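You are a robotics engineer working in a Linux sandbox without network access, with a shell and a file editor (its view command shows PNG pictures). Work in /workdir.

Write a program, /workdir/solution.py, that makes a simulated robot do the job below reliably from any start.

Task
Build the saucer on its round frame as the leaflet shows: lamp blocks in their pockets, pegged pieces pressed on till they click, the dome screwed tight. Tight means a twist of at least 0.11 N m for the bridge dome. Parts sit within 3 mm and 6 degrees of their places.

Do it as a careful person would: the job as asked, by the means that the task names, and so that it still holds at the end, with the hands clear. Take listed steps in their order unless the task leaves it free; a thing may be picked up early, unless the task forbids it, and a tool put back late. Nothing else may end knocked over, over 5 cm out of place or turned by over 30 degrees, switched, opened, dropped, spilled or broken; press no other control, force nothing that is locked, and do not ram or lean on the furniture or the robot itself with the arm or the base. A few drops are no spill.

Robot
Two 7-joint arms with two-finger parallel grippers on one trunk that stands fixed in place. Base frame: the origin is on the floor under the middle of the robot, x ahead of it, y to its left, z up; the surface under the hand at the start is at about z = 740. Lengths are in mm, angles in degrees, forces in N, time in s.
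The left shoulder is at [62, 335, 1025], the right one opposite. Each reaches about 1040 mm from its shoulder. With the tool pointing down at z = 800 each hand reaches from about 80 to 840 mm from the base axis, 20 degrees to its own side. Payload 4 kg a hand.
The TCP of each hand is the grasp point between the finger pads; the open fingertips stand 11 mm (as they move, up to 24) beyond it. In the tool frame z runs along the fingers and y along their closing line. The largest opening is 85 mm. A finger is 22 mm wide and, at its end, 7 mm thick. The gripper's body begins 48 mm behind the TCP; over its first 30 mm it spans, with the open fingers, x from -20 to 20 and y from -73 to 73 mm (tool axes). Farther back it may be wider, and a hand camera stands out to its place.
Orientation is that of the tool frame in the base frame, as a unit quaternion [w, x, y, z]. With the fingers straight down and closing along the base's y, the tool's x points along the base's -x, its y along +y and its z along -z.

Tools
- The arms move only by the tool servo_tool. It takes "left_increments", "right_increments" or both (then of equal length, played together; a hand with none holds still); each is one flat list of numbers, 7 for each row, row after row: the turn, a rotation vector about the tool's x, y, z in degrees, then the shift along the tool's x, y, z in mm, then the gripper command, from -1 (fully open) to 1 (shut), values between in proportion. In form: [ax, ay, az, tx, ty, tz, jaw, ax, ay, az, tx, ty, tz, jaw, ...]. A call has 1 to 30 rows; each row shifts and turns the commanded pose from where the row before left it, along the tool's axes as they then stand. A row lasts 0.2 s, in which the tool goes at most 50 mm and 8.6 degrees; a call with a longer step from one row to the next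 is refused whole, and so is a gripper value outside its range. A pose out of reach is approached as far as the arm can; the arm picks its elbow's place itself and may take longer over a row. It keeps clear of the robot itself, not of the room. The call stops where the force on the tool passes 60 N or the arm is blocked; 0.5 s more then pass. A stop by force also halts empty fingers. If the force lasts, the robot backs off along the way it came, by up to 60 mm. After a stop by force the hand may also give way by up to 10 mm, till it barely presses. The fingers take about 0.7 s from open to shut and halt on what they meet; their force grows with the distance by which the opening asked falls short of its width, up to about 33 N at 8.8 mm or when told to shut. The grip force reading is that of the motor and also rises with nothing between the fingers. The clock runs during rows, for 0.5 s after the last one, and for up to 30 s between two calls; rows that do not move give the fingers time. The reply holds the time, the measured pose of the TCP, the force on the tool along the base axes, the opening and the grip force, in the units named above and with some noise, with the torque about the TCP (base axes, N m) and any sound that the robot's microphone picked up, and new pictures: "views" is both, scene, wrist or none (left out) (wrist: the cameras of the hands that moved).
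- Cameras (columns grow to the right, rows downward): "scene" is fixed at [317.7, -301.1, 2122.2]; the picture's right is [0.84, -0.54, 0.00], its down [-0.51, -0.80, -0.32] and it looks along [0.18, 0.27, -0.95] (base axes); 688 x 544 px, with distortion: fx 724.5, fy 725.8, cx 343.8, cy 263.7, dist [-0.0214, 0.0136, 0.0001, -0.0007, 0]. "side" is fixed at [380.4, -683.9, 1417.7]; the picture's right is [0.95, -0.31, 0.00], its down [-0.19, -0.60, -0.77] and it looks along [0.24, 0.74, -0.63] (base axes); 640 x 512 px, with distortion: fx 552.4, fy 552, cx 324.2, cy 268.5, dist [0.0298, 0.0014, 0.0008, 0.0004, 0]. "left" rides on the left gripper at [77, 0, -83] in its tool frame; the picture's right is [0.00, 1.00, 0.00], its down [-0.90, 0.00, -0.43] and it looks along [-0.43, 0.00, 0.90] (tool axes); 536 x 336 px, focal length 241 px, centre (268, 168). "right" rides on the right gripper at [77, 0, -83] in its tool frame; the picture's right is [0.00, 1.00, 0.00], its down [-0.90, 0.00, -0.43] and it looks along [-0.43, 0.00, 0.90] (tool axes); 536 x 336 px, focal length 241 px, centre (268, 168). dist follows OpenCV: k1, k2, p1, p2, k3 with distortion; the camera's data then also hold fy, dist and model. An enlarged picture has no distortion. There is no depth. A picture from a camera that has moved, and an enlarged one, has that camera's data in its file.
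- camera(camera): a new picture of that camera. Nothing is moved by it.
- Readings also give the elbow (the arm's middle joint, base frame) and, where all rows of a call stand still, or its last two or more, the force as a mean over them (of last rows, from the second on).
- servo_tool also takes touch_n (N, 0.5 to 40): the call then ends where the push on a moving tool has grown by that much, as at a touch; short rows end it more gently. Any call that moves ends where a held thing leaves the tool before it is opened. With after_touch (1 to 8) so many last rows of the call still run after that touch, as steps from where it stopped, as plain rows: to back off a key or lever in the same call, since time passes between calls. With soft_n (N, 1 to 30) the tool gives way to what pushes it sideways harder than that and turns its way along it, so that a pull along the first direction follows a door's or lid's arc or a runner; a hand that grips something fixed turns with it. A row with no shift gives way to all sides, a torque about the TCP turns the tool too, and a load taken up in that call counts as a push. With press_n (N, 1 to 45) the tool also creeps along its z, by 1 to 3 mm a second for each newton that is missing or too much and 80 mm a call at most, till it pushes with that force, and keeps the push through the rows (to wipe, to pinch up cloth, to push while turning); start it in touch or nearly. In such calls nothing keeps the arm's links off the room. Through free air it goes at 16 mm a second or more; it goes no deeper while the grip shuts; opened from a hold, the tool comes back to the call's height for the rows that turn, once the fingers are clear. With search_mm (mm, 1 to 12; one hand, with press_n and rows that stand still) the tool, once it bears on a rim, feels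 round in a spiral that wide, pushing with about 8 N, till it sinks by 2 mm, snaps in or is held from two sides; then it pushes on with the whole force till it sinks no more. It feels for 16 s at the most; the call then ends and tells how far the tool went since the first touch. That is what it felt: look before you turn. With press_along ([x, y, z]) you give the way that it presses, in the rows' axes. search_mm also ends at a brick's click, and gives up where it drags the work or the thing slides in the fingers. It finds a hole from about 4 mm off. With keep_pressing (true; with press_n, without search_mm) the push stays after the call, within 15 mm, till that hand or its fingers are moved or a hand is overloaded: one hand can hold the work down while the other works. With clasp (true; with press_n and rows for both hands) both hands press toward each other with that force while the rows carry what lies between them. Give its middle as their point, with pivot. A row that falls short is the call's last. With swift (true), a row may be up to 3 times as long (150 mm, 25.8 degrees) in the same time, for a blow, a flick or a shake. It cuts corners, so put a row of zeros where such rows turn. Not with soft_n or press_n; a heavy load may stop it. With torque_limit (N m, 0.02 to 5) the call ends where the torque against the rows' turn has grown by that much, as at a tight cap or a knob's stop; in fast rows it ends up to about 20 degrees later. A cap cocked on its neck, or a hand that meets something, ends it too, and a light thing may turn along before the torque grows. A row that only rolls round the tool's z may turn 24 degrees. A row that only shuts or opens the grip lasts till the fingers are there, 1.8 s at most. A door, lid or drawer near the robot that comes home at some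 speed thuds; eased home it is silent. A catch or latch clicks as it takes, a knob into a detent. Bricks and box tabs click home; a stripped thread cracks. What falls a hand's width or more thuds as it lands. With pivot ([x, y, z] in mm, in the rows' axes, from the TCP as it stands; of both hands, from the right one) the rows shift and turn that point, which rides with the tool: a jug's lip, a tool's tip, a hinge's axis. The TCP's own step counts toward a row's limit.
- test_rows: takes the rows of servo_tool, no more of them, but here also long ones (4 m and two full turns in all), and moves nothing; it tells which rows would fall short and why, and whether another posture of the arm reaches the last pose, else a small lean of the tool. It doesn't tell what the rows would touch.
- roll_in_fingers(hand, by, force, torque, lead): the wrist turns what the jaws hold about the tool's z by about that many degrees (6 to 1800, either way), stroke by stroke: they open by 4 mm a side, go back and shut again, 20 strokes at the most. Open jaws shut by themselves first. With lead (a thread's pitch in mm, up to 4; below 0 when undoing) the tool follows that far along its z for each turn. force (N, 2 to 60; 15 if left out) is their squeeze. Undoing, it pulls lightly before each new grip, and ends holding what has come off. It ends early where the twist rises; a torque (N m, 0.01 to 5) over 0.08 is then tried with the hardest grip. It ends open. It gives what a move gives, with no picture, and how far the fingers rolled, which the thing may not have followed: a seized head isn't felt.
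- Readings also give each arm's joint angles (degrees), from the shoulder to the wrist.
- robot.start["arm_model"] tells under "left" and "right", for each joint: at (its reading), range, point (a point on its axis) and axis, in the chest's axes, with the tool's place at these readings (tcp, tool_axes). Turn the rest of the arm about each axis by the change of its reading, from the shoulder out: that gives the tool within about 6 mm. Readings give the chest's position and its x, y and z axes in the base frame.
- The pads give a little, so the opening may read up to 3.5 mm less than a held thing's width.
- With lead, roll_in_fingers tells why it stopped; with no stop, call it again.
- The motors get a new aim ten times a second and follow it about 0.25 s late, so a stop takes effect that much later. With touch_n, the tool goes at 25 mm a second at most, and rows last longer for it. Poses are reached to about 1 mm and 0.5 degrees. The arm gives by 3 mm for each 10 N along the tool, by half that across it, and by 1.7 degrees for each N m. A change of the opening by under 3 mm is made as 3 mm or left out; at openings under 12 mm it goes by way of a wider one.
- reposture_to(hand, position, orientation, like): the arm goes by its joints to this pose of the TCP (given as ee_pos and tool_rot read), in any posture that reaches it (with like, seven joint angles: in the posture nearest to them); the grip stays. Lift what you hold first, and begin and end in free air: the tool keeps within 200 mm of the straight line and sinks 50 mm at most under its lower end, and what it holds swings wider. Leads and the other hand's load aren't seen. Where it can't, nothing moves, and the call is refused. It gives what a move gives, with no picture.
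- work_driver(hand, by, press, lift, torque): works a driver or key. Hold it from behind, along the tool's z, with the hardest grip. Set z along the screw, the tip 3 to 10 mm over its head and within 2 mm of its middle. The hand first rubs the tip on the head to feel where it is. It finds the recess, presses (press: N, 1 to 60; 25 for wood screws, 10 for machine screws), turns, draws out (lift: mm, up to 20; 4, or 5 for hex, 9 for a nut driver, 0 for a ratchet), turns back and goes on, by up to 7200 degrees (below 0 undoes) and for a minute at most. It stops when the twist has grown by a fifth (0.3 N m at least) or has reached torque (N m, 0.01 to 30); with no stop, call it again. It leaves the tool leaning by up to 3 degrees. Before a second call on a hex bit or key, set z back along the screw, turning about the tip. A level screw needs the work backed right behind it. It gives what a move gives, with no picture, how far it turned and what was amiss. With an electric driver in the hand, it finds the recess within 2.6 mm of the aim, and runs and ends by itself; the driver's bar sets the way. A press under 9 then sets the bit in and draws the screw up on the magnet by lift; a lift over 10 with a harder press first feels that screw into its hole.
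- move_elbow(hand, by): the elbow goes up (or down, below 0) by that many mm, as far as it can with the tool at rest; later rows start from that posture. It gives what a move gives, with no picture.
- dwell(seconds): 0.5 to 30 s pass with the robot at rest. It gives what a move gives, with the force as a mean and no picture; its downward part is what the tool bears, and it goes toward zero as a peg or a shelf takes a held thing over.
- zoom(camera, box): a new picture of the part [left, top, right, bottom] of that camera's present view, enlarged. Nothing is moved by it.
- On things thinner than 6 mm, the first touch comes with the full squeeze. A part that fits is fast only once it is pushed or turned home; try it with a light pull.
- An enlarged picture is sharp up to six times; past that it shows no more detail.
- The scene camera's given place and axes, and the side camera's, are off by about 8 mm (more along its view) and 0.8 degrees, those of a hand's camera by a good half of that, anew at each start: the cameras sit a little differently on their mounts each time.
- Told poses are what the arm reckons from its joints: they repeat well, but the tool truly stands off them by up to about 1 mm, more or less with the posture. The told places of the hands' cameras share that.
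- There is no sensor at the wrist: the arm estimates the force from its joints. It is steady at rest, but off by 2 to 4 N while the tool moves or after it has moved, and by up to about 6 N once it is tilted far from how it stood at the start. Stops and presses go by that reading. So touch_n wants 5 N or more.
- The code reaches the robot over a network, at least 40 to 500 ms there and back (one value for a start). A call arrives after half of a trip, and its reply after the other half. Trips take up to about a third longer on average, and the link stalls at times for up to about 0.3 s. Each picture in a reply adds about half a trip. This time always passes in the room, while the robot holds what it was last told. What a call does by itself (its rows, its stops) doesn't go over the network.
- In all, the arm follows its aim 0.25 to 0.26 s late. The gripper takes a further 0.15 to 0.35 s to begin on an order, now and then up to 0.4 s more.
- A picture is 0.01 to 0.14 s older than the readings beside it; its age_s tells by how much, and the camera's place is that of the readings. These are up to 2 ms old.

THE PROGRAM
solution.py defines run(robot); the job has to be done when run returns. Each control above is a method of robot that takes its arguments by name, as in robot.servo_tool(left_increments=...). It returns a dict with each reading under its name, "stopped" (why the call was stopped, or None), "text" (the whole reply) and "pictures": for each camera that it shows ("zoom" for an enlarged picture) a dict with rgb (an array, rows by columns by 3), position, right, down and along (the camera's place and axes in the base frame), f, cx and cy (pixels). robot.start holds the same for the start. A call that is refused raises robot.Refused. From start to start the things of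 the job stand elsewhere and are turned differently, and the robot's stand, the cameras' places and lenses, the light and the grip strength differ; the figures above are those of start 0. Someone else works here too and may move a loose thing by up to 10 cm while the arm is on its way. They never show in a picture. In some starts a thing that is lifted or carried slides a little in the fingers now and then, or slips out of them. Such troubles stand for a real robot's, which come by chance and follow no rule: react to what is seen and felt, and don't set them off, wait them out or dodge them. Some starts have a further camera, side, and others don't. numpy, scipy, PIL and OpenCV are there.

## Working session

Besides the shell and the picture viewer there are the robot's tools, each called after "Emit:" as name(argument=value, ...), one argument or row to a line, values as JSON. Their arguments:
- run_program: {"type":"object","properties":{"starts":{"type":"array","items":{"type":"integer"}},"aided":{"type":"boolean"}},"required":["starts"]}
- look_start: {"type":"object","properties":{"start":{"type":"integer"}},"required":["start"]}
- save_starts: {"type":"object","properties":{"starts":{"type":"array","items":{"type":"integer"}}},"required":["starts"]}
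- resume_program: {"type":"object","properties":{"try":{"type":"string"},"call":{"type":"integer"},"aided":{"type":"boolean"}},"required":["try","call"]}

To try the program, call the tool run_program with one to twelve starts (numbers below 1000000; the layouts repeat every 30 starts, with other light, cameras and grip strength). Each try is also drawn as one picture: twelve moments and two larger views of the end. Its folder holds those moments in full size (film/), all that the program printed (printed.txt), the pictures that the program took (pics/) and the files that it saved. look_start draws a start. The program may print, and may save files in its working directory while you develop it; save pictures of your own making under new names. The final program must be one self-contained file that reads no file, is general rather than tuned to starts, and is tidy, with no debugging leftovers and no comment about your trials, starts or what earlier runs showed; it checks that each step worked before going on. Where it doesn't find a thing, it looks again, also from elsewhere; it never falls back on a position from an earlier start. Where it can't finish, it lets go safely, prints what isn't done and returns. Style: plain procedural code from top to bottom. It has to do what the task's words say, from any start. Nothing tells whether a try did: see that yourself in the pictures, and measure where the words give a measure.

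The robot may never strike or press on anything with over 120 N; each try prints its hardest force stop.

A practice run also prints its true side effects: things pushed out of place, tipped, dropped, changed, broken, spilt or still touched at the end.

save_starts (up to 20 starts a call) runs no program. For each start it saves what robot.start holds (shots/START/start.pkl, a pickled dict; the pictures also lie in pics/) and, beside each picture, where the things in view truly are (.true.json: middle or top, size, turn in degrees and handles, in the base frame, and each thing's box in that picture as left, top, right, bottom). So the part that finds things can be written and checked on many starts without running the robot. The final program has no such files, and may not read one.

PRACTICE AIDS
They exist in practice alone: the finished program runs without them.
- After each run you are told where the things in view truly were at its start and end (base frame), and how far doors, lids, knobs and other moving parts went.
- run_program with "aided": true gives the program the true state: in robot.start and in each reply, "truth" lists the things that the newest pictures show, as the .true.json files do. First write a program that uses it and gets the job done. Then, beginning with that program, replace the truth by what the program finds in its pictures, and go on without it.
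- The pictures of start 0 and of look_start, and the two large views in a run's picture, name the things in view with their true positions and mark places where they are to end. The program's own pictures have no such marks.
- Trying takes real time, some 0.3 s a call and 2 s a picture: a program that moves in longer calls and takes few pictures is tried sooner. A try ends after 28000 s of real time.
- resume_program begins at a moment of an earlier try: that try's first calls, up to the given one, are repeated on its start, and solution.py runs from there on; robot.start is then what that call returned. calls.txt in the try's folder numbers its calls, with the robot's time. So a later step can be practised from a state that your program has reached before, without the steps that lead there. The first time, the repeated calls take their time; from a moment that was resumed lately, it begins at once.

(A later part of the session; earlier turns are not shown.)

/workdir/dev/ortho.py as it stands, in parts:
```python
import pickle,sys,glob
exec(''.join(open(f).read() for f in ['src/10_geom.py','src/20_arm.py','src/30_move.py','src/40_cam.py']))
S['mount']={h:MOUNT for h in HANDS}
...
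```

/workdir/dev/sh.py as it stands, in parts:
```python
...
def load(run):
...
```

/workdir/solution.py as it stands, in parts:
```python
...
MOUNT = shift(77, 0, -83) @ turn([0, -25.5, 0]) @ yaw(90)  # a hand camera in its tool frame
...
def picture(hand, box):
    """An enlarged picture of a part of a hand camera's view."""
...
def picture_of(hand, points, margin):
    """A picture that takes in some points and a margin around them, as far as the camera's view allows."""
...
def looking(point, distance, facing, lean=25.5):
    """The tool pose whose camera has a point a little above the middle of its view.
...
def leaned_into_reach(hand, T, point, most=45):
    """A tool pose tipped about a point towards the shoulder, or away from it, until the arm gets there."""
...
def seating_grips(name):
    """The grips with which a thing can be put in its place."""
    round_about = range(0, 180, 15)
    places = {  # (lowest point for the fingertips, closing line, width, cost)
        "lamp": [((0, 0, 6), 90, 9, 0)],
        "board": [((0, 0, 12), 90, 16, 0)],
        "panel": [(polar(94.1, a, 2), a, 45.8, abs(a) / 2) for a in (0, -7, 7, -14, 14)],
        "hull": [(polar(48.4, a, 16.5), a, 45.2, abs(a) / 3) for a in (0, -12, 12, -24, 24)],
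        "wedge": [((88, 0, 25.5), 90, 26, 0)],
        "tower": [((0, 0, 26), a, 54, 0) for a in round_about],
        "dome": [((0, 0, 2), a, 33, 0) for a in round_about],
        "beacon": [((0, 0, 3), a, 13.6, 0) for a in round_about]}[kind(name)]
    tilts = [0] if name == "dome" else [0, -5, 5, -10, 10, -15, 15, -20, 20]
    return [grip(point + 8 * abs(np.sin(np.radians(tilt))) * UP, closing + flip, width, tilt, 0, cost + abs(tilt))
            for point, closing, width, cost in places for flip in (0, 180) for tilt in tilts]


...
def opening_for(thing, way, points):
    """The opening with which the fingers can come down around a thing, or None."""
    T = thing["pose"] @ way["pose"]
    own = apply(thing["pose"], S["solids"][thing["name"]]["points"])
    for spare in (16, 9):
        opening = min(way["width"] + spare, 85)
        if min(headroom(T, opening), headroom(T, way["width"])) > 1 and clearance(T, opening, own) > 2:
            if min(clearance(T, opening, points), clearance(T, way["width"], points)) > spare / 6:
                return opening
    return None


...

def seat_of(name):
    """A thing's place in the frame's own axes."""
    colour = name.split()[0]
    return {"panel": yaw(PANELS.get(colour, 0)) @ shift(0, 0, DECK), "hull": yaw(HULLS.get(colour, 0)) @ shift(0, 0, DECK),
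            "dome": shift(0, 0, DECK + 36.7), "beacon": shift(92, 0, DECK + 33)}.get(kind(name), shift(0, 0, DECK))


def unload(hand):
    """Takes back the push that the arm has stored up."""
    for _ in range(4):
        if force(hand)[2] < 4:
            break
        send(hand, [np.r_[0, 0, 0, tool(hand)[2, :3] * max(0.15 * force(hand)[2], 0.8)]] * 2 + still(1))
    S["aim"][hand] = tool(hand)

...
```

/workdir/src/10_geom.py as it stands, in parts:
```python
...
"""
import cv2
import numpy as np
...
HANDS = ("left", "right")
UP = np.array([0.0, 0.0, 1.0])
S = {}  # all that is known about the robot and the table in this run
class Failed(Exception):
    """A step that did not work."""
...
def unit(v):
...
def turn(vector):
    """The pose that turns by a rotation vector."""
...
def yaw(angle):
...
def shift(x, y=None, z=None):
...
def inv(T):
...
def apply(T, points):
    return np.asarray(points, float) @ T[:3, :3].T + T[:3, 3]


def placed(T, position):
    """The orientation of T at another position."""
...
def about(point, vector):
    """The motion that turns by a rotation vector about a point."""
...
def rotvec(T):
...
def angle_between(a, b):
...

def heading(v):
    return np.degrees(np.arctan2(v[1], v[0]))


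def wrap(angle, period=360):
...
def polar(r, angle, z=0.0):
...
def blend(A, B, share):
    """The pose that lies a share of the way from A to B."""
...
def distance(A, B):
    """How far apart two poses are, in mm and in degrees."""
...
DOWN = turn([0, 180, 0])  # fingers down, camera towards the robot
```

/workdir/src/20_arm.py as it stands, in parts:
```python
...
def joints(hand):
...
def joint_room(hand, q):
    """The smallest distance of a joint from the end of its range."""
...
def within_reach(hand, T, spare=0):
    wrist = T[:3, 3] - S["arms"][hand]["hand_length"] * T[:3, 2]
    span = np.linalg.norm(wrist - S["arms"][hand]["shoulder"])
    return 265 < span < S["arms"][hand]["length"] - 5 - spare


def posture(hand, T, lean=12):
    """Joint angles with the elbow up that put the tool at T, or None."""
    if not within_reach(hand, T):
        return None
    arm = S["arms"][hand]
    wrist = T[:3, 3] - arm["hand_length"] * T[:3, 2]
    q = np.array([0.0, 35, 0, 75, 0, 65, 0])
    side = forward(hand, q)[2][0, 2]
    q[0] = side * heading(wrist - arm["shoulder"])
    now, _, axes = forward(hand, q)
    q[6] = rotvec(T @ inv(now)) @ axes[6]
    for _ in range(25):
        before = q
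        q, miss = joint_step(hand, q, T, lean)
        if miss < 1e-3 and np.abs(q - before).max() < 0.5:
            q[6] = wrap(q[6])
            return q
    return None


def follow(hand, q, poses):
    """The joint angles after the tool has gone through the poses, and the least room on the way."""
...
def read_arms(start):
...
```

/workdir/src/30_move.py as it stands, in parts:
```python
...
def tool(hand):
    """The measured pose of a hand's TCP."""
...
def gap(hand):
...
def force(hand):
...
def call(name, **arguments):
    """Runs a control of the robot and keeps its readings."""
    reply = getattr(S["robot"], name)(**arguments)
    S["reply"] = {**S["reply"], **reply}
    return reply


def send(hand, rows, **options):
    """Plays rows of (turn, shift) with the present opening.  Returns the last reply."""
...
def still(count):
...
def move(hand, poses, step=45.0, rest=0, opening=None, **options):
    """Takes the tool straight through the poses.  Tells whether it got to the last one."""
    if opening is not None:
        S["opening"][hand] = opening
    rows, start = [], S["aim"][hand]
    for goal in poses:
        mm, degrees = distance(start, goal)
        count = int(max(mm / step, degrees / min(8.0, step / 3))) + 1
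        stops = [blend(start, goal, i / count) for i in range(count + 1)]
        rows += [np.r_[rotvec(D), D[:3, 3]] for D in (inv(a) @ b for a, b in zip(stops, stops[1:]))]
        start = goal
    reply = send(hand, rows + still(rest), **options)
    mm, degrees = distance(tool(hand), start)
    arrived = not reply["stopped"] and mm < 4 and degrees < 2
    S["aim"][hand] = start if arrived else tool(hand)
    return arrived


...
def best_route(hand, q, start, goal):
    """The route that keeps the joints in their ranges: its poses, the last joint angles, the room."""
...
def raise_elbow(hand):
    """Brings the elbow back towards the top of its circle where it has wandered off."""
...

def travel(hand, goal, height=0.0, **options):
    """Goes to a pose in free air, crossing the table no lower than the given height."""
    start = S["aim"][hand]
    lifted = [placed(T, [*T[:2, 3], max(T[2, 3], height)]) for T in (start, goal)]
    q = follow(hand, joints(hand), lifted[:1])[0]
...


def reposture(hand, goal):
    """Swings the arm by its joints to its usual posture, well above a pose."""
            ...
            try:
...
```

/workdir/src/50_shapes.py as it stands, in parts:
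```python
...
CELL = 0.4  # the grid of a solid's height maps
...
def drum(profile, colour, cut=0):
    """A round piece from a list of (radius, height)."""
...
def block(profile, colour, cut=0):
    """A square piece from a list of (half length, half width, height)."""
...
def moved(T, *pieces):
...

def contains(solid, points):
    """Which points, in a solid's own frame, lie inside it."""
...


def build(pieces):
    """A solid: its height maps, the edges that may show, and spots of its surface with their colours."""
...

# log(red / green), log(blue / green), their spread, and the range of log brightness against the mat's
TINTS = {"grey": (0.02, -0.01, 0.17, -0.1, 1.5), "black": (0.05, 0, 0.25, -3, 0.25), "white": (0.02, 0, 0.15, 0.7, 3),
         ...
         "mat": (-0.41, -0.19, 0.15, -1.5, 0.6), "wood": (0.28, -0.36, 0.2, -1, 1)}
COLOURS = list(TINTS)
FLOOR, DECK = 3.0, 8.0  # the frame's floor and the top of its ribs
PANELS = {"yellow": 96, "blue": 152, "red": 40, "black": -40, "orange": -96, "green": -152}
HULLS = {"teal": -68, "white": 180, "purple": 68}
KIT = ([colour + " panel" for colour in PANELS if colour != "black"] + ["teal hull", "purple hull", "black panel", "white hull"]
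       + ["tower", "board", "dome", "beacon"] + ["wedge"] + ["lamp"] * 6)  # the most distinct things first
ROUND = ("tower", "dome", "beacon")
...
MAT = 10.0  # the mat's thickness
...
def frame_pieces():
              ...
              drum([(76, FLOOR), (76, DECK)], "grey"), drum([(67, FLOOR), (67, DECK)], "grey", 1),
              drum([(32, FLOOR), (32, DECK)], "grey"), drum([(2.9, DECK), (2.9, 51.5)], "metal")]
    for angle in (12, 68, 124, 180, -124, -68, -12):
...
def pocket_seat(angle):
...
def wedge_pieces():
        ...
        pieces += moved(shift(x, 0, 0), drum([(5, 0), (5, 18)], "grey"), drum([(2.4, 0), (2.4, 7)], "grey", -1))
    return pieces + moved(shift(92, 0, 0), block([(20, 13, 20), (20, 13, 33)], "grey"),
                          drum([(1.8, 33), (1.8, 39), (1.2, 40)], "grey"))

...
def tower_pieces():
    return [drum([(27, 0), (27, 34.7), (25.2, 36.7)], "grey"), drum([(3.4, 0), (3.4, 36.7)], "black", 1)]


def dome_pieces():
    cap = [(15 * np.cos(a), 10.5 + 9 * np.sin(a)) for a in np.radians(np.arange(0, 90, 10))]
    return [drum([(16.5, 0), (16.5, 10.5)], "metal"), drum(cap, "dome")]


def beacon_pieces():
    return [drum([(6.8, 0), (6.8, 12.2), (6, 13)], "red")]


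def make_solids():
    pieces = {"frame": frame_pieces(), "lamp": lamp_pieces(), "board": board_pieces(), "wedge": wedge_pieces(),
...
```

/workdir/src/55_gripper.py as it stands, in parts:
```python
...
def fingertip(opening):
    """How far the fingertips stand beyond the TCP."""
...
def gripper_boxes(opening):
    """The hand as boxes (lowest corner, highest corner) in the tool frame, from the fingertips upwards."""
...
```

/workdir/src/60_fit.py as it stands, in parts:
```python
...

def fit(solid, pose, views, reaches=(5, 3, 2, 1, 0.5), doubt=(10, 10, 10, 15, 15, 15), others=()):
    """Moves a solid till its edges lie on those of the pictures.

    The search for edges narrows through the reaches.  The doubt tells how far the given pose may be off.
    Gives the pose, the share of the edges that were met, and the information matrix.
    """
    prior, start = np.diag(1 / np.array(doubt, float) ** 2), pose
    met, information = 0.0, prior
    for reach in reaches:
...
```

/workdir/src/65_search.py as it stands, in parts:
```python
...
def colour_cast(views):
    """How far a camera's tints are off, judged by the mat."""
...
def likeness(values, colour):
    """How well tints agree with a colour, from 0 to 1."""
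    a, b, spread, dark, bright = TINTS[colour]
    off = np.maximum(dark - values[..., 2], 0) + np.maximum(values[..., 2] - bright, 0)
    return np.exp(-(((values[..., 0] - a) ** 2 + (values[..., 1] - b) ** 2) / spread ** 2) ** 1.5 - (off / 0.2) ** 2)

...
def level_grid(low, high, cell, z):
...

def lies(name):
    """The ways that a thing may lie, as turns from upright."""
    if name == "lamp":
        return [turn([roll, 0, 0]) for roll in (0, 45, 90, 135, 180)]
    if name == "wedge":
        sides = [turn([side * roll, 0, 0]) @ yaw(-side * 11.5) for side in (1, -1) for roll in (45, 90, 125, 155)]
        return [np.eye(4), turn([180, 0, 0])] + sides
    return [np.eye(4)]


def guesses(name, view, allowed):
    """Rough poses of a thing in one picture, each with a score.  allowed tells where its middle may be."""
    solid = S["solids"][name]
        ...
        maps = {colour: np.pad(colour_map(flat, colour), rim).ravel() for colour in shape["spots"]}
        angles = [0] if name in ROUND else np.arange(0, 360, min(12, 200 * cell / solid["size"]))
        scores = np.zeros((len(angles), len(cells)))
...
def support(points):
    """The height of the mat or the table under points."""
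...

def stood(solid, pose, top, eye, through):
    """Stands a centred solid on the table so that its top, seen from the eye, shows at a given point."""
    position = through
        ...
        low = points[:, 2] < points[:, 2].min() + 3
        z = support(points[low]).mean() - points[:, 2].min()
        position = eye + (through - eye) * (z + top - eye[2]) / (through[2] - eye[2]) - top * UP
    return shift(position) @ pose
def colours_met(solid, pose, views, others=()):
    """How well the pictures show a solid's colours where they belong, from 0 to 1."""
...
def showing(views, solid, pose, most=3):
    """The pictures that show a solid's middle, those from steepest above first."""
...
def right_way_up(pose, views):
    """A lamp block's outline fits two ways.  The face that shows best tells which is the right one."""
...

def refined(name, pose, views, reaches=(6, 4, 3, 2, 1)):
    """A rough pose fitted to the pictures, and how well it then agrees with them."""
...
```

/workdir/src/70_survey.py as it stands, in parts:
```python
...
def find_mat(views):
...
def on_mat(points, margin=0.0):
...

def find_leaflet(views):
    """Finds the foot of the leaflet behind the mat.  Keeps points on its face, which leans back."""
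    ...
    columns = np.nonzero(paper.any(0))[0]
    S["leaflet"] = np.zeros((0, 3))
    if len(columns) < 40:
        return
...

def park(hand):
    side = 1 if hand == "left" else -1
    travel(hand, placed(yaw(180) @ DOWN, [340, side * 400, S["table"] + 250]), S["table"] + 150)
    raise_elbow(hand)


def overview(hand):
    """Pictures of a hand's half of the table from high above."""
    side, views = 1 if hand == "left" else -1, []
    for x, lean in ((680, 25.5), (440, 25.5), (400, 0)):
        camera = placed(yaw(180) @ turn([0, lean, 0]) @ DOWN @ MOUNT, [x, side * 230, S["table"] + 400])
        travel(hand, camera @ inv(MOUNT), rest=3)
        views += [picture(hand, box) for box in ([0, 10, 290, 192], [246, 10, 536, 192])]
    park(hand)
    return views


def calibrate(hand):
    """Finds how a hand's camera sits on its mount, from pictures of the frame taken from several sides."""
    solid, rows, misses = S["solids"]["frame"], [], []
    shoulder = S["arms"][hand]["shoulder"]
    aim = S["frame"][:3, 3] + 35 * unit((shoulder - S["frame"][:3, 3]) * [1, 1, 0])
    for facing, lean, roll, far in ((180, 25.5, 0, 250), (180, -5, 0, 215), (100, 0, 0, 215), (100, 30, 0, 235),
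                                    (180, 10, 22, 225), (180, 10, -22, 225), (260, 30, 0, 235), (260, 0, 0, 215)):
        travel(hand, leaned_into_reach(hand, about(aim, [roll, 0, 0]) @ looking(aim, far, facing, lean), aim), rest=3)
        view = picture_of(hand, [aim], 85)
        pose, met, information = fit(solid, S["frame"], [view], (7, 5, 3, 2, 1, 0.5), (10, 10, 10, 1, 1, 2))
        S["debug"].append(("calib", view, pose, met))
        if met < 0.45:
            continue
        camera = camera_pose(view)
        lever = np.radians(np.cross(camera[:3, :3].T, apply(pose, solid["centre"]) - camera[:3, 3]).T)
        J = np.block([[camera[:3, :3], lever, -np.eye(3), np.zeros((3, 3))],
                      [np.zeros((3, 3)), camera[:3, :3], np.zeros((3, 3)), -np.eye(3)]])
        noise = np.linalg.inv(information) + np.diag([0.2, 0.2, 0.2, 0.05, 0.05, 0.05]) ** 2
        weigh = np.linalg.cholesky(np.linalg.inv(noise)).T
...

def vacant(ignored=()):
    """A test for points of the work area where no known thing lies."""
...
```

View /workdir/v/a.png

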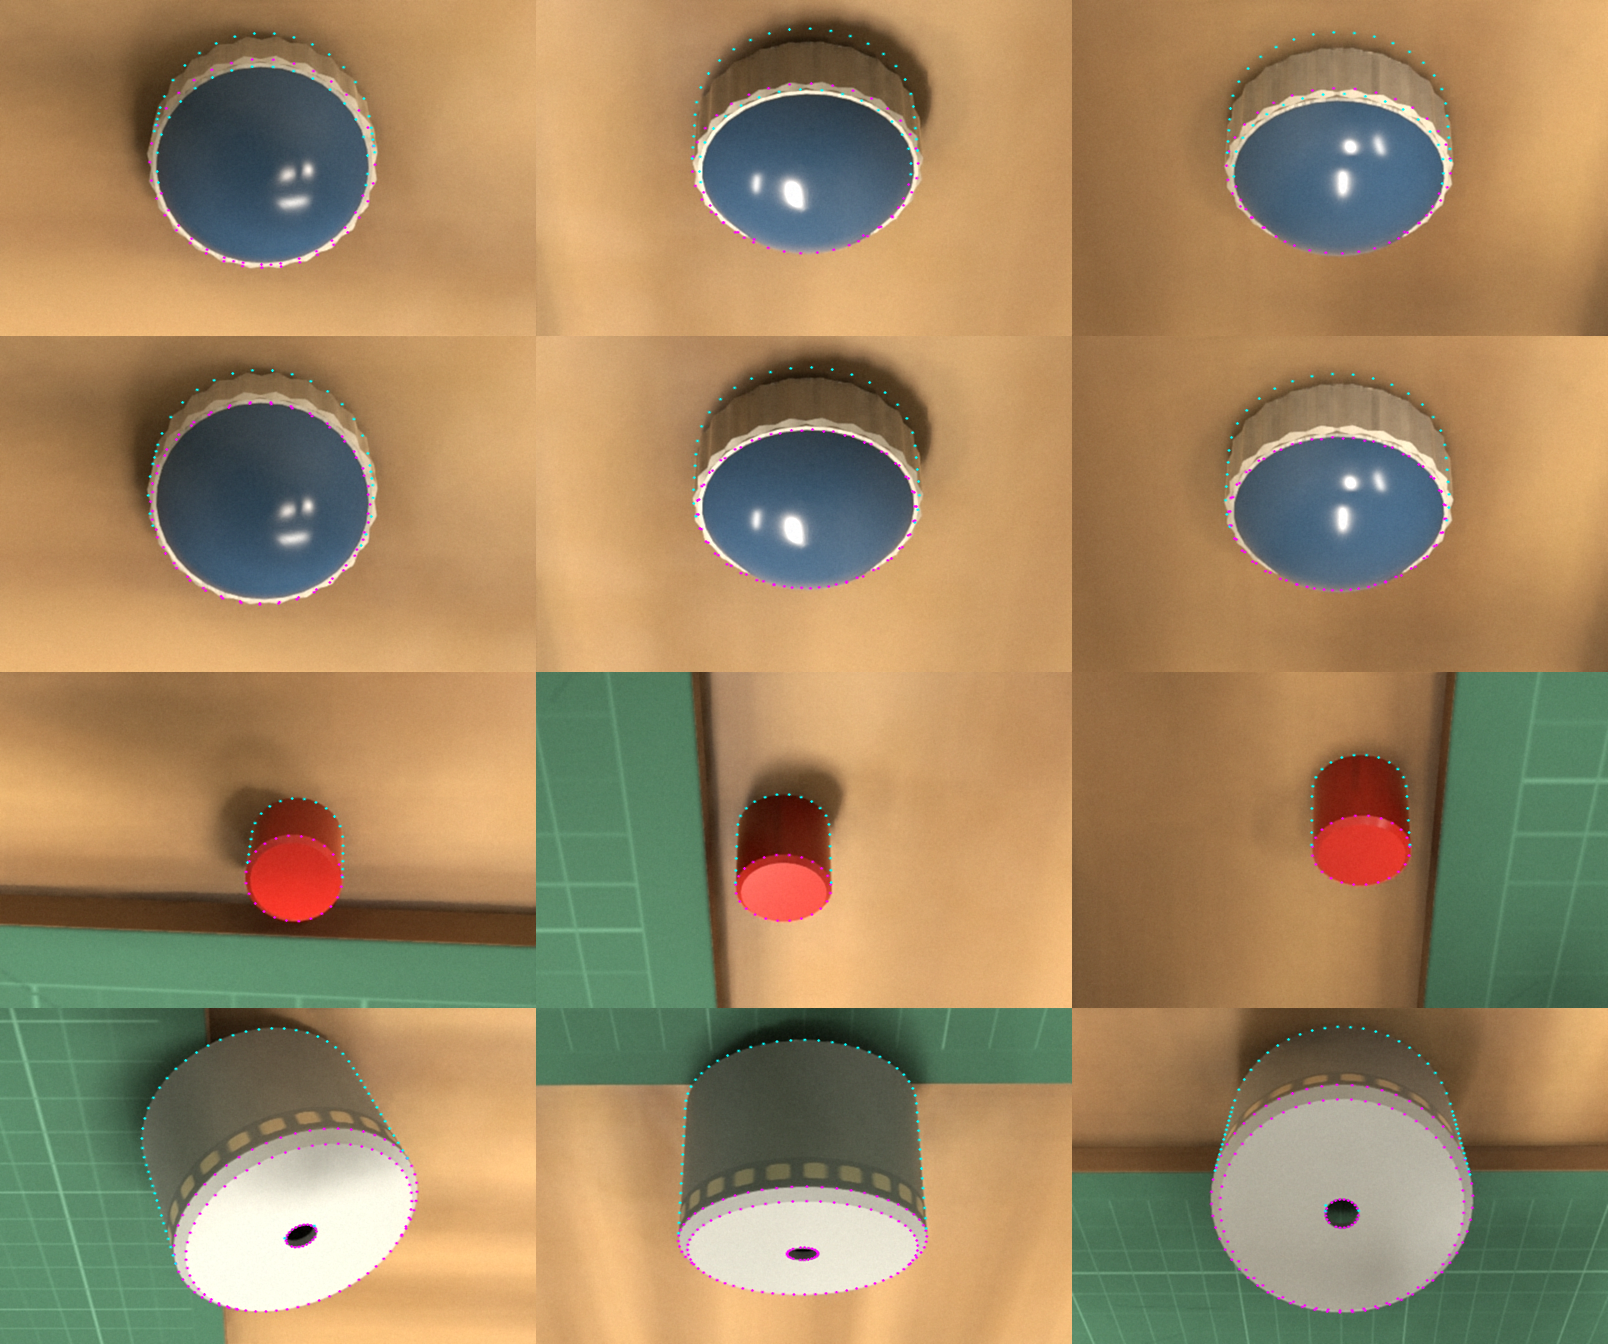

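```bash
cd /workdir && cp -r src dev/src_old && python3 - <<'E'
import re
p='src/50_shapes.py'; s=open(p).read()
a=s.index('# log(red / green)'); b=s.index('COLOURS = list')
s=s[:a]+'''# log(red / green) and log(blue / green), the spread of each, and the range of log brightness against the mat's
TINTS = {"grey": (0.02, -0.01, 0.17, 0.17, -0.1, 1.5), "black": (0.05, 0, 0.25, 0.25, -3, 0.25),
         "white": (0.02, 0, 0.15, 0.15, 0.7, 3), "cream": (0.05, -0.15, 0.15, 0.2, 0.4, 3),
         "amber": (0.2, -0.9, 0.35, 1.0, 0.2, 3), "metal": (0.1, -0.1, 0.3, 0.3, -1, 3),
         "red": (0.95, -0.1, 0.4, 0.4, -0.7, 1), "beacon": (1.15, -0.05, 0.9, 0.3, -1.5, 2),
         "orange": (0.62, -0.85, 0.33, 0.33, -0.1, 1.2), "yellow": (0.24, -1.3, 0.45, 0.45, 0, 1.2),
         "green": (-0.65, -0.56, 0.23, 0.23, -0.5, 0.7), "teal": (-0.68, 0.04, 0.23, 0.23, -0.2, 1),
         "blue": (-0.39, 0.59, 0.25, 0.25, -0.4, 0.8), "purple": (0.37, 0.56, 0.3, 0.3, -0.2, 1),
         "board": (-0.35, -0.35, 0.22, 0.22, -0.3, 0.9), "dome": (-0.45, 0.35, 0.3, 0.3, -0.8, 1.2),
         "mat": (-0.41, -0.19, 0.15, 0.15, -1.5, 0.6)}
'''+s[b:]
a=s.index('KIT = '); b=s.index('ROUND = ')
s=s[:a]+'''KIT = ["yellow panel", "blue panel", "red panel", "orange panel", "green panel", "teal hull", "purple hull",
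       "black panel", "white hull", "tower", "board", "dome", "beacon", "wedge", "lamp"]  # the most distinct first
'''+s[b:]
s=s.replace('(2.9, 51.5)]','(2.9, 52.2), (2.1, 53)]')
s=s.replace('''block([(20, 13, 20), (20, 13, 33)], "grey"),
                          drum([(1.8, 33), (1.8, 39), (1.2, 40)], "grey"))''','''block([(19.8, 12.9, 20), (19.8, 12.9, 33.5)], "grey")) + moved(
        shift(90, 0, 0), drum([(2.4, 33.5), (2.4, 41.6)], "grey"))''')
s=s.replace('drum([(27, 0), (27, 34.7), (25.2, 36.7)], "grey"), drum([(3.4, 0), (3.4, 36.7)], "black", 1)','drum([(26.5, 0), (27, 0.5), (27, 34.6), (25, 36.6)], "grey"), drum([(3.4, 0), (3.4, 36.6)], "black", 1)')
a=s.index('def dome_pieces'); b=s.index('def make_solids')
s=s[:a]+'''def dome_pieces():
    cap = [(20.5 * np.sin(a), 20.5 * np.cos(a) - 3.15) for a in np.radians(np.linspace(47.9, 4, 8))]
    return [drum([(16.2, 0), (16.2, 9.5), (15.4, 10.6)], "metal"), drum(cap, "dome")]


def beacon_pieces():
    return [drum([(6.8, 0), (6.8, 12.2), (6, 12.5)], "beacon")]


'''+s[b:]
open(p,'w').write(s)
p='src/65_search.py'; s=open(p).read()
s=s.replace('''    a, b, spread, dark, bright = TINTS[colour]
    off = np.maximum(dark - values[..., 2], 0) + np.maximum(values[..., 2] - bright, 0)
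    return np.exp(-(((values[..., 0] - a) ** 2 + (values[..., 1] - b) ** 2) / spread ** 2) ** 1.5 - (off / 0.2) ** 2)''','''    a, b, spread_a, spread_b, dark, bright = TINTS[colour]
    off = np.maximum(dark - values[..., 2], 0) + np.maximum(values[..., 2] - bright, 0)
    return np.exp(-np.hypot((values[..., 0] - a) / spread_a, (values[..., 1] - b) / spread_b) ** 3 - (off / 0.2) ** 2)''')
open(p,'w').write(s)
E
cat dev/t5.py dev/t6.py dev/main_survey.py; ls runs; python3 - <<'E'
import json,numpy as np
for s in range(30):
    T=json.load(open(f'/workdir/shots/{s}/pics/000_scene.true.json'))['things']
    print(s,[(t['tilt'],int(t['foot_top_z'][0]),int(t['foot_top_z'][1]-t['foot_top_z'][0])) for t in T if 'lamp' in t['name'] and t['tilt']>3],[(t['name'][:8],t['tilt']) for t in T if 'lamp' not in t['name'] and t['tilt']>3])
E
```

```text
from lib import *
make_solids()
ims=[]
for s in SURV:
    V=pickle.load(open(f'runs/009_start{s}/survey.pkl','rb'))
    S['cast']={h:colour_cast([v for v in V if v['hand']==h]) for h in HANDS}
    t=time.time(); find_mat(V); t1=time.time()
    print(s,show(S['mat']['pose']),S['mat']['half'],end=' | ')
    r=search('frame',V,lambda p:on_mat(p,-60)&(np.abs(p[...,1]-S['mat']['pose'][1,3])<120),tries=3)
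    print([(float(round(q,2)),show(T)) for q,T in r[:2]],round(t1-t,1),round(time.time()-t1,1))
from sh import *
D=load('011_start18'); ims=[]
for d in D:
    if d[0] in('align','pregrasp') and d[1] in ('lamp','red panel','board'):
        v=d[2]; k=1.5
        if ims and (d[0],d[1])==last: continue
        last=(d[0],d[1])
        im=(255*(v['rgb'][:,:,::-1]/255.)**.55).astype('u1'); im=cv2.resize(im,None,fx=k,fy=k)
        for lo,hi in gripper_boxes(v['gap'])[[1,3,5]]:
            P=np.array([[x,y,z] for x in(lo[0],hi[0]) for y in(lo[1],hi[1]) for z in(lo[2],hi[2])]); u=(project(v,apply(v['tool'],P))*k).astype(int)
            for i in range(8):
                for j in (1,2,4):
                    if i&j==0: cv2.line(im,tuple(u[i].tolist()),tuple(u[i|j].tolist()),(0,255,255),1)
        ims.append(im); print(last,v['gap'],v['f'])
tile([ims[i] for i in (0,1,3,5)],2)
import pickle
def run(robot):
    S.update(robot=robot, reply=dict(robot.start), table=740.0)
    read_arms(robot.start)
    S["aim"] = {h: tool(h) for h in HANDS}; S["opening"] = {h: 85 for h in HANDS}; S["mount"] = {h: MOUNT for h in HANDS}
    V = []
    for h, side in (("left", 1), ("right", -1)):
        for x, t in ((660, 25.5), (440, 25.5), (400, 0)):
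            cam = placed(yaw(180) @ turn([0, t, 0]) @ DOWN @ MOUNT, [x, side * 230, 1140])
            ok = travel(h, cam @ inv(MOUNT), rest=3)
            if not ok: print('not ok', h, x)
            for b in ([0, 10, 290, 192], [246, 10, 536, 192]):
                V.append(picture(h, b))
            raise_elbow(h)
        travel(h, placed(yaw(180) @ DOWN, [330, side * 380, 1020]))
    pickle.dump(V, open('survey.pkl', 'wb'))
003_start7
004_start7
005_start7
006_start7
007_start7
008_start2
009_start11
009_start15
009_start18
009_start20
009_start21
009_start22
009_start23
009_start26
009_start28
009_start29
009_start4
009_start5
010_start18
011_start18
012_start18
013_start11
013_start5
014_start11
0 [(90, 740, 9), (90, 740, 9), (90, 740, 9)] [('blue hat', 11)]
1 [(37, 740, 24), (90, 740, 9)] [('purple b', 9)]
2 [(90, 740, 24), (90, 740, 9), (90, 740, 24)] [('bridge t', 13), ('blue hat', 12)]
3 [(90, 740, 9), (90, 740, 9)] []
4 [(90, 740, 9)] [('white ba', 16)]
5 [(39, 740, 26), (90, 740, 9), (90, 740, 9)] []
6 [(90, 740, 9), (90, 740, 9)] [('blue hat', 12), ('purple b', 11)]
7 [] [('blue hat', 7)]
8 [(90, 740, 9), (35, 740, 24)] [('blue hat', 11)]
9 [(90, 740, 9)] [('yellow h', 11), ('blue hat', 8)]
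10 [(90, 740, 9), (90, 740, 9)] [('bridge t', 18), ('purple b', 12)]
11 [(31, 740, 24), (49, 740, 26)] [('bridge t', 17)]
12 [] [('orange h', 15)]
13 [(90, 740, 9)] [('blue hat', 11)]
14 [(90, 740, 9)] [('yellow h', 12), ('blue hat', 8)]
15 [(42, 740, 26)] [('blue hat', 12)]
16 [] [('blue hat', 8)]
17 [(38, 740, 25)] [('blue hat', 8)]
18 [(32, 740, 24), (38, 739, 26)] [('blue hat', 8), ('white ba', 17)]
19 [(90, 740, 9)] [('yellow h', 11), ('orange h', 10)]
20 [(90, 740, 9), (90, 740, 9)] [('bridge t', 14), ('orange h', 13)]
21 [] [('green ha', 10)]
22 [(90, 740, 9)] [('yellow h', 12), ('blue hat', 9)]
23 [(90, 740, 9), (90, 740, 9), (90, 740, 9), (28, 740, 23), (90, 740, 9)] []
24 [(90, 740, 9), (180, 740, 13)] [('blue hat', 12), ('orange h', 8), ('purple b', 7)]
25 [(90, 740, 9), (90, 740, 9), (36, 740, 25)] [('orange h', 10), ('purple b', 5)]
26 [(31, 740, 24), (90, 740, 9)] [('yellow h', 10), ('orange h', 11)]
27 [] [('blue hat', 7), ('green ha', 11)]
28 [(90, 740, 9)] [('yellow h', 11), ('blue hat', 15)]
29 [(90, 740, 9), (90, 740, 24)] [('yellow h', 10)]
```

```bash
cd /workdir && python3 - <<'E'
import re
def sub(p, old, new):
    s=open(p).read(); assert old in s, (p, old); open(p,'w').write(s.replace(old,new))
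sub('src/10_geom.py','''    return np.asarray(points, float) @ T[:3, :3].T + T[:3, 3]''','''    return np.asarray(points, float) @ T[:3, :3].T + T[:3, 3]''')
sub('src/10_geom.py','''def heading(v):''','''def tilt(T):
    """How far the z axis of a pose leans from the vertical."""
    return angle_between(T[:3, 2], UP)


def heading(v):''')
sub('src/20_arm.py','''    wrist = T[:3, 3] - S["arms"][hand]["hand_length"] * T[:3, 2]
    span = np.linalg.norm(wrist - S["arms"][hand]["shoulder"])
    return 265 < span < S["arms"][hand]["length"] - 5 - spare''','''    arm = S["arms"][hand]
    span = np.linalg.norm(T[..., :3, 3] - arm["hand_length"] * T[..., :3, 2] - arm["shoulder"], axis=-1)
    return (265 < span) & (span < arm["length"] - 5 - spare)''')
sub('src/30_move.py','''    S["reply"] = {**S["reply"], **reply}
''','''    S["reply"] = {**S["reply"], **reply}
    S["heard"] += [line for line in reply["text"].splitlines() if line.startswith("heard")]
    log(name, arguments, reply)  # dev
''')
s=open('src/30_move.py').read()
a=s.index('def travel'); b=s.index('def reposture')
s=s[:a]+'''def over_things(poses, points):
    """A path in short steps, each raised till some points that ride with the tool pass over all that is known."""
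    path = poses[:1]
    for start, goal in zip(poses, poses[1:]):
        mm, degrees = distance(start, goal)
        count = int(max(mm / 22, degrees / 7.5)) + 1
        path += [blend(start, goal, (i + 1) / count) for i in range(count)]
    known, ground = obstacles(), np.full((400, 400), S["table"])
    np.maximum.at(ground, tuple(np.clip(known[:, :2].T // 5 + [[0], [200]], 0, 399).astype(int)), known[:, 2])
    ground = ndimage.maximum_filter(ground, 7)
    heights = []
    for T in path:
        x, y, z = apply(T, points).T
        under = ground[tuple(np.clip([x // 5, y // 5 + 200], 0, 399).astype(int))]
        heights.append(T[2, 3] + max((under + 12 - z).max(), 0))
    return [placed(T, [*T[:2, 3], z]) for T, z in zip(path, ndimage.maximum_filter1d(heights, 3))]


def travel(hand, goal, height=0.0, load=(), **options):
    """Goes to a pose through free air, no lower than a height.  The load is points of a thing in the hand."""
    start = S["aim"][hand]
    lifted = [placed(T, [*T[:2, 3], max(T[2, 3], height)]) for T in (start, goal)]
    q = follow(hand, joints(hand), lifted[:1])[0]
    poses, _, room = best_route(hand, q, *lifted)
    if room < 2 and posture(hand, lifted[1]) is not None and reposture(hand, goal):
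        poses, lifted[0] = lifted[1:], S["aim"][hand]
    opening = max(gap(hand), options.get("opening", 0))
    poses = over_things(lifted[:1] + poses, np.concatenate([hand_points(opening), np.reshape(load, (-1, 3))]))
    if not move(hand, poses + [goal], **options) and S["reply"]["stopped"]:
        raise Failed("the arm was stopped on its way")


'''+s[b:]
s=s.replace('''    rows, start = [], S["aim"][hand]
    for goal in poses:
        mm, degrees = distance(start, goal)
''','''    rows, start = [], S["aim"][hand]
    for goal in poses:
        mm, degrees = distance(start, goal)
        if mm < 0.01 and degrees < 0.01:
            continue
''').replace("reply = send(hand, rows + still(rest), **options)","reply = send(hand, rows + still(rest) or still(1), **options)")
open('src/30_move.py','w').write(s)

open('src/55_gripper.py','a').write('''

def hand_points(opening):
    """Points all over the hand, in the tool frame."""
    points = []
    for low, high in gripper_boxes(opening):
        counts = np.ceil((high - low) / 10).astype(int)
        shares = np.argwhere(np.ones(counts + 1)) / counts
        points.append(low + (high - low) * shares[((shares == 0) | (shares == 1)).any(1)])
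    return np.concatenate(points)
''')

sub('src/60_fit.py','''doubt=(10, 10, 10, 15, 15, 15), others=()):''','''doubt=(10, 10, 10, 15, 15, 15), others=(), axes=np.eye(4)):''')
sub('src/60_fit.py','''The doubt tells how far the given pose may be off.
    Gives the pose,''','''The doubt tells how far the given pose may be off,
    along and about the given axes.  Gives the pose,''')
sub('src/60_fit.py','''    prior, start = np.diag(1 / np.array(doubt, float) ** 2), pose
''','''    weigh = np.kron(np.eye(2), axes[:3, :3]) / doubt
    prior, start = weigh @ weigh.T, pose
''')

s=open('src/65_search.py').read()
a=s.index('def lies'); b=s.index('def guesses')
s=s[:a]+'''def lies(name):
    """The ways that a thing may lie, as turns from upright."""
    if name == "lamp":
        return [turn([0, pitch, 0]) @ turn([roll, 0, 0])
                for roll, pitch in ((0, 0), (45, 0), (90, 0), (0, 38), (90, 38), (0, 90))]
    if name == "wedge":
        sides = [turn([side * roll, 0, 0]) @ yaw(-side * 11.5) for side in (1, -1) for roll in (45, 90, 125, 155)]
        return [np.eye(4), turn([180, 0, 0])] + sides
    return [np.eye(4)] + [turn([0, pitch, 0]) for pitch in {"beacon": [90], "board": [28, -28]}.get(name, [])]


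'''+s[b:]
s=s.replace('''angles = [0] if name in ROUND else np.arange(0, 360, min(12, 200 * cell / solid["size"]))''','''angles = np.arange(0, 360, min(12, 200 * cell / solid["size"]))
        angles = angles[:1] if name in ROUND and tilt(shape["pose"]) < 1 else angles''')
s=s.replace('''def stood(solid, pose, top, eye, through):
    """Stands a centred solid on the table so that its top, seen from the eye, shows at a given point."""''','''def over_frame(points):
    """How high the frame, as far as it is built, stands over the mat under points."""
    solid = S["solids"]["frame"]
    return np.maximum(solid["top"][cells_of(solid, apply(inv(S["frame"]), points))], 0) if "frame" in S else 0.0


def stood(solid, pose, top, eye, through):
    """Stands a centred solid on what is under it so that its top, seen from the eye, shows at a given point."""''')
s=s.replace('''        z = support(points[low]).mean() - points[:, 2].min()
''','''        raised = 0 if solid is S["solids"]["frame"] else np.percentile(over_frame(points[low]), 80)
        z = support(points[low]).mean() + raised - points[:, 2].min()
''')
a=s.index('def refined')
s=s[:a]+'''def levelled(solid, pose):
    """A pose set exactly level, where the thing lies nearly so on flat ground."""
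    axis = max((sign * pose[:3, i] for i in range(3) for sign in (1, -1)), key=lambda axis: axis[2])
    points = apply(pose, solid["points"])
    if angle_between(axis, UP) > 5 or np.ptp(support(points) + over_frame(points)) > 0:
        return pose
    return about(apply(pose, solid["centre"]), unit(np.cross(axis, UP)) * angle_between(axis, UP)) @ pose


def refined(name, pose, views, reaches=(6, 4, 3, 2, 1)):
    """How well the pictures agree with a rough pose once it is fitted to them, and that pose."""
    solid = S["solids"][name]
    views = showing(views, solid, pose)
    others = [(S["solids"]["frame"], S["frame"])] if name != "frame" and on_frame(apply(pose, solid["centre"]), 30) else []
    scale = np.clip(solid["size"] / 30, 0.6, 1)
    pose, met, _ = fit(solid, pose, views, [scale * reach for reach in reaches], (5, 5, 4, 12, 12, 12), others)
    if name == "lamp" and views:
        pose, met, _ = fit(solid, right_way_up(pose, views), views, [0.5], others=others)
    return (2 * met + colours_met(solid, pose, views, others)) / 3, pose


def search(name, views, allowed, tries=6):
    """The poses at which the pictures may show a thing, the best first, each with its agreement."""
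    rough = sorted((guess for view in views for guess in guesses(name, view, allowed)), key=lambda guess: -guess[0])
    found = [refined(name, pose, views) for score, pose in rough[:tries] if score > 0.5]
    found = [(score, pose) for score, pose in found if allowed(apply(pose, [S["solids"][name]["centre"]]))[0]]
    return sorted(found, key=lambda entry: -entry[0])
'''
open('src/65_search.py','w').write(s)
s=open('src/50_shapes.py').read()
a=s.index('def contains'); b=s.index('def build')
s=s[:a]+'''def cells_of(solid, points):
    """Where points, in a solid's own frame, lie on its height maps."""
    cells = ((points[..., :2] - solid["low"][:2]) / CELL + 0.5).astype(int)
    cells = np.clip(cells, 0, np.array(solid["top"].shape) - 1)
    return cells[..., 0], cells[..., 1]


def contains(solid, points):
    cells = cells_of(solid, points)
    return (points[..., 2] < solid["top"][cells]) & (points[..., 2] > solid["bottom"][cells])


'''+s[b:]
s=s.replace('''def make_solids():''','''def seat_of(name):
    """A thing's place in the frame's own axes."""
    places = {"dome": (0, 0, DECK + 36.6), "beacon": (90, 0, DECK + 33.7)}
    return yaw({**PANELS, **HULLS}.get(name.split()[0], 0)) @ shift(*places.get(name, (0, 0, DECK)))


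def steps():
    """The leaflet's steps in their order: the name of each thing and its place."""
    names = ["board", *(colour + " panel" for colour in PANELS), *(colour + " hull" for colour in HULLS),
             "wedge", "tower", "dome", "beacon"]
    return [("lamp", pocket_seat(angle)) for angle in PANELS.values()] + [(name, seat_of(name)) for name in names]


def make_solids():''')
open('src/50_shapes.py','w').write(s)

s=open('src/70_survey.py').read()
s=s.replace('''def find_leaflet(views):''','''def on_frame(points, margin=0.0):
    return np.linalg.norm(points[..., :2] - S["frame"][:2, 3], axis=-1) < 118 + margin


def solid_of(thing):
    return S["solids"][thing["name"]]


def middle(thing):
    return apply(thing["pose"], solid_of(thing)["centre"])


def loose_points(ignored=None):
    return [apply(thing["pose"], solid_of(thing)["points"]) for thing in S["loose"] if thing is not ignored]


def obstacles(ignored=None):
    """Points on all that is known to stand on the table, except for one loose thing."""
    points = loose_points(ignored) + [S["leaflet"]]
    if "frame" in S:
        points += [apply(S["frame"], S["solids"]["frame"]["points"][::2]),
                   apply(S["mat"]["pose"], block([(*S["mat"]["half"], 0)], "mat")["rings"][0])]
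    return np.concatenate(points)


def find_leaflet(views):''')
s=s.replace('''    S["leaflet"] = np.zeros((0, 3))
    if len(columns) < 40:''','''    if len(columns) < 40:''')
a=s.index('def park'); b=s.index('def calibrate')
s=s[:a]+'''def park(hand):
    side = 1 if hand == "left" else -1
    travel(hand, placed(yaw(180) @ DOWN, [340, side * 400, S["table"] + 250]), S["table"] + 150, opening=85)
    raise_elbow(hand)
    S["busy"].discard(hand)


def other_hand(hand):
    return HANDS[hand == "left"]


def use(hand):
    """Takes the other hand out of the way."""
    if other_hand(hand) in S["busy"]:
        park(other_hand(hand))
    S["busy"].add(hand)


def overview(hand, low):
    """Pictures of a hand's half of the table from high above, or from lower down and other places."""
    side, views = 1 if hand == "left" else -1, []
    stations = [(680, side * 230, 400, 25.5), (440, side * 230, 400, 25.5), (400, side * 230, 400, 0)]
    if low:
        x, y, _ = S["mat"]["pose"][:3, 3]
        stations = [(x + ahead, y + side * out, 290, 25.5) for out in (70, 330) for ahead in (-190, -30, 130)]
    use(hand)
    for x, y, height, lean in stations:
        camera = placed(yaw(180) @ turn([0, lean, 0]) @ DOWN @ MOUNT, [x, y, S["table"] + height])
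        travel(hand, camera @ inv(MOUNT), rest=3, opening=85)
        views += [picture(hand, box) for box in ([0, 10, 290, 192], [246, 10, 536, 192])]
    park(hand)
    return views


'''+s[b:]
s=s.replace('''        S["debug"].append(("calib", view, pose, met))
''','''        keep("calib", view, pose, met)  # dev
''')
s=re.sub(r'    print\(hand, len\(rows\).*\n','    note(hand, len(rows), step, (np.concatenate(rows) @ step - np.concatenate(misses)).std())  # dev\n',s)
a=s.index('def vacant')
s=s[:a]+'''def vacant(ignored=None):
    """A test for points of the work area where no known thing lies."""
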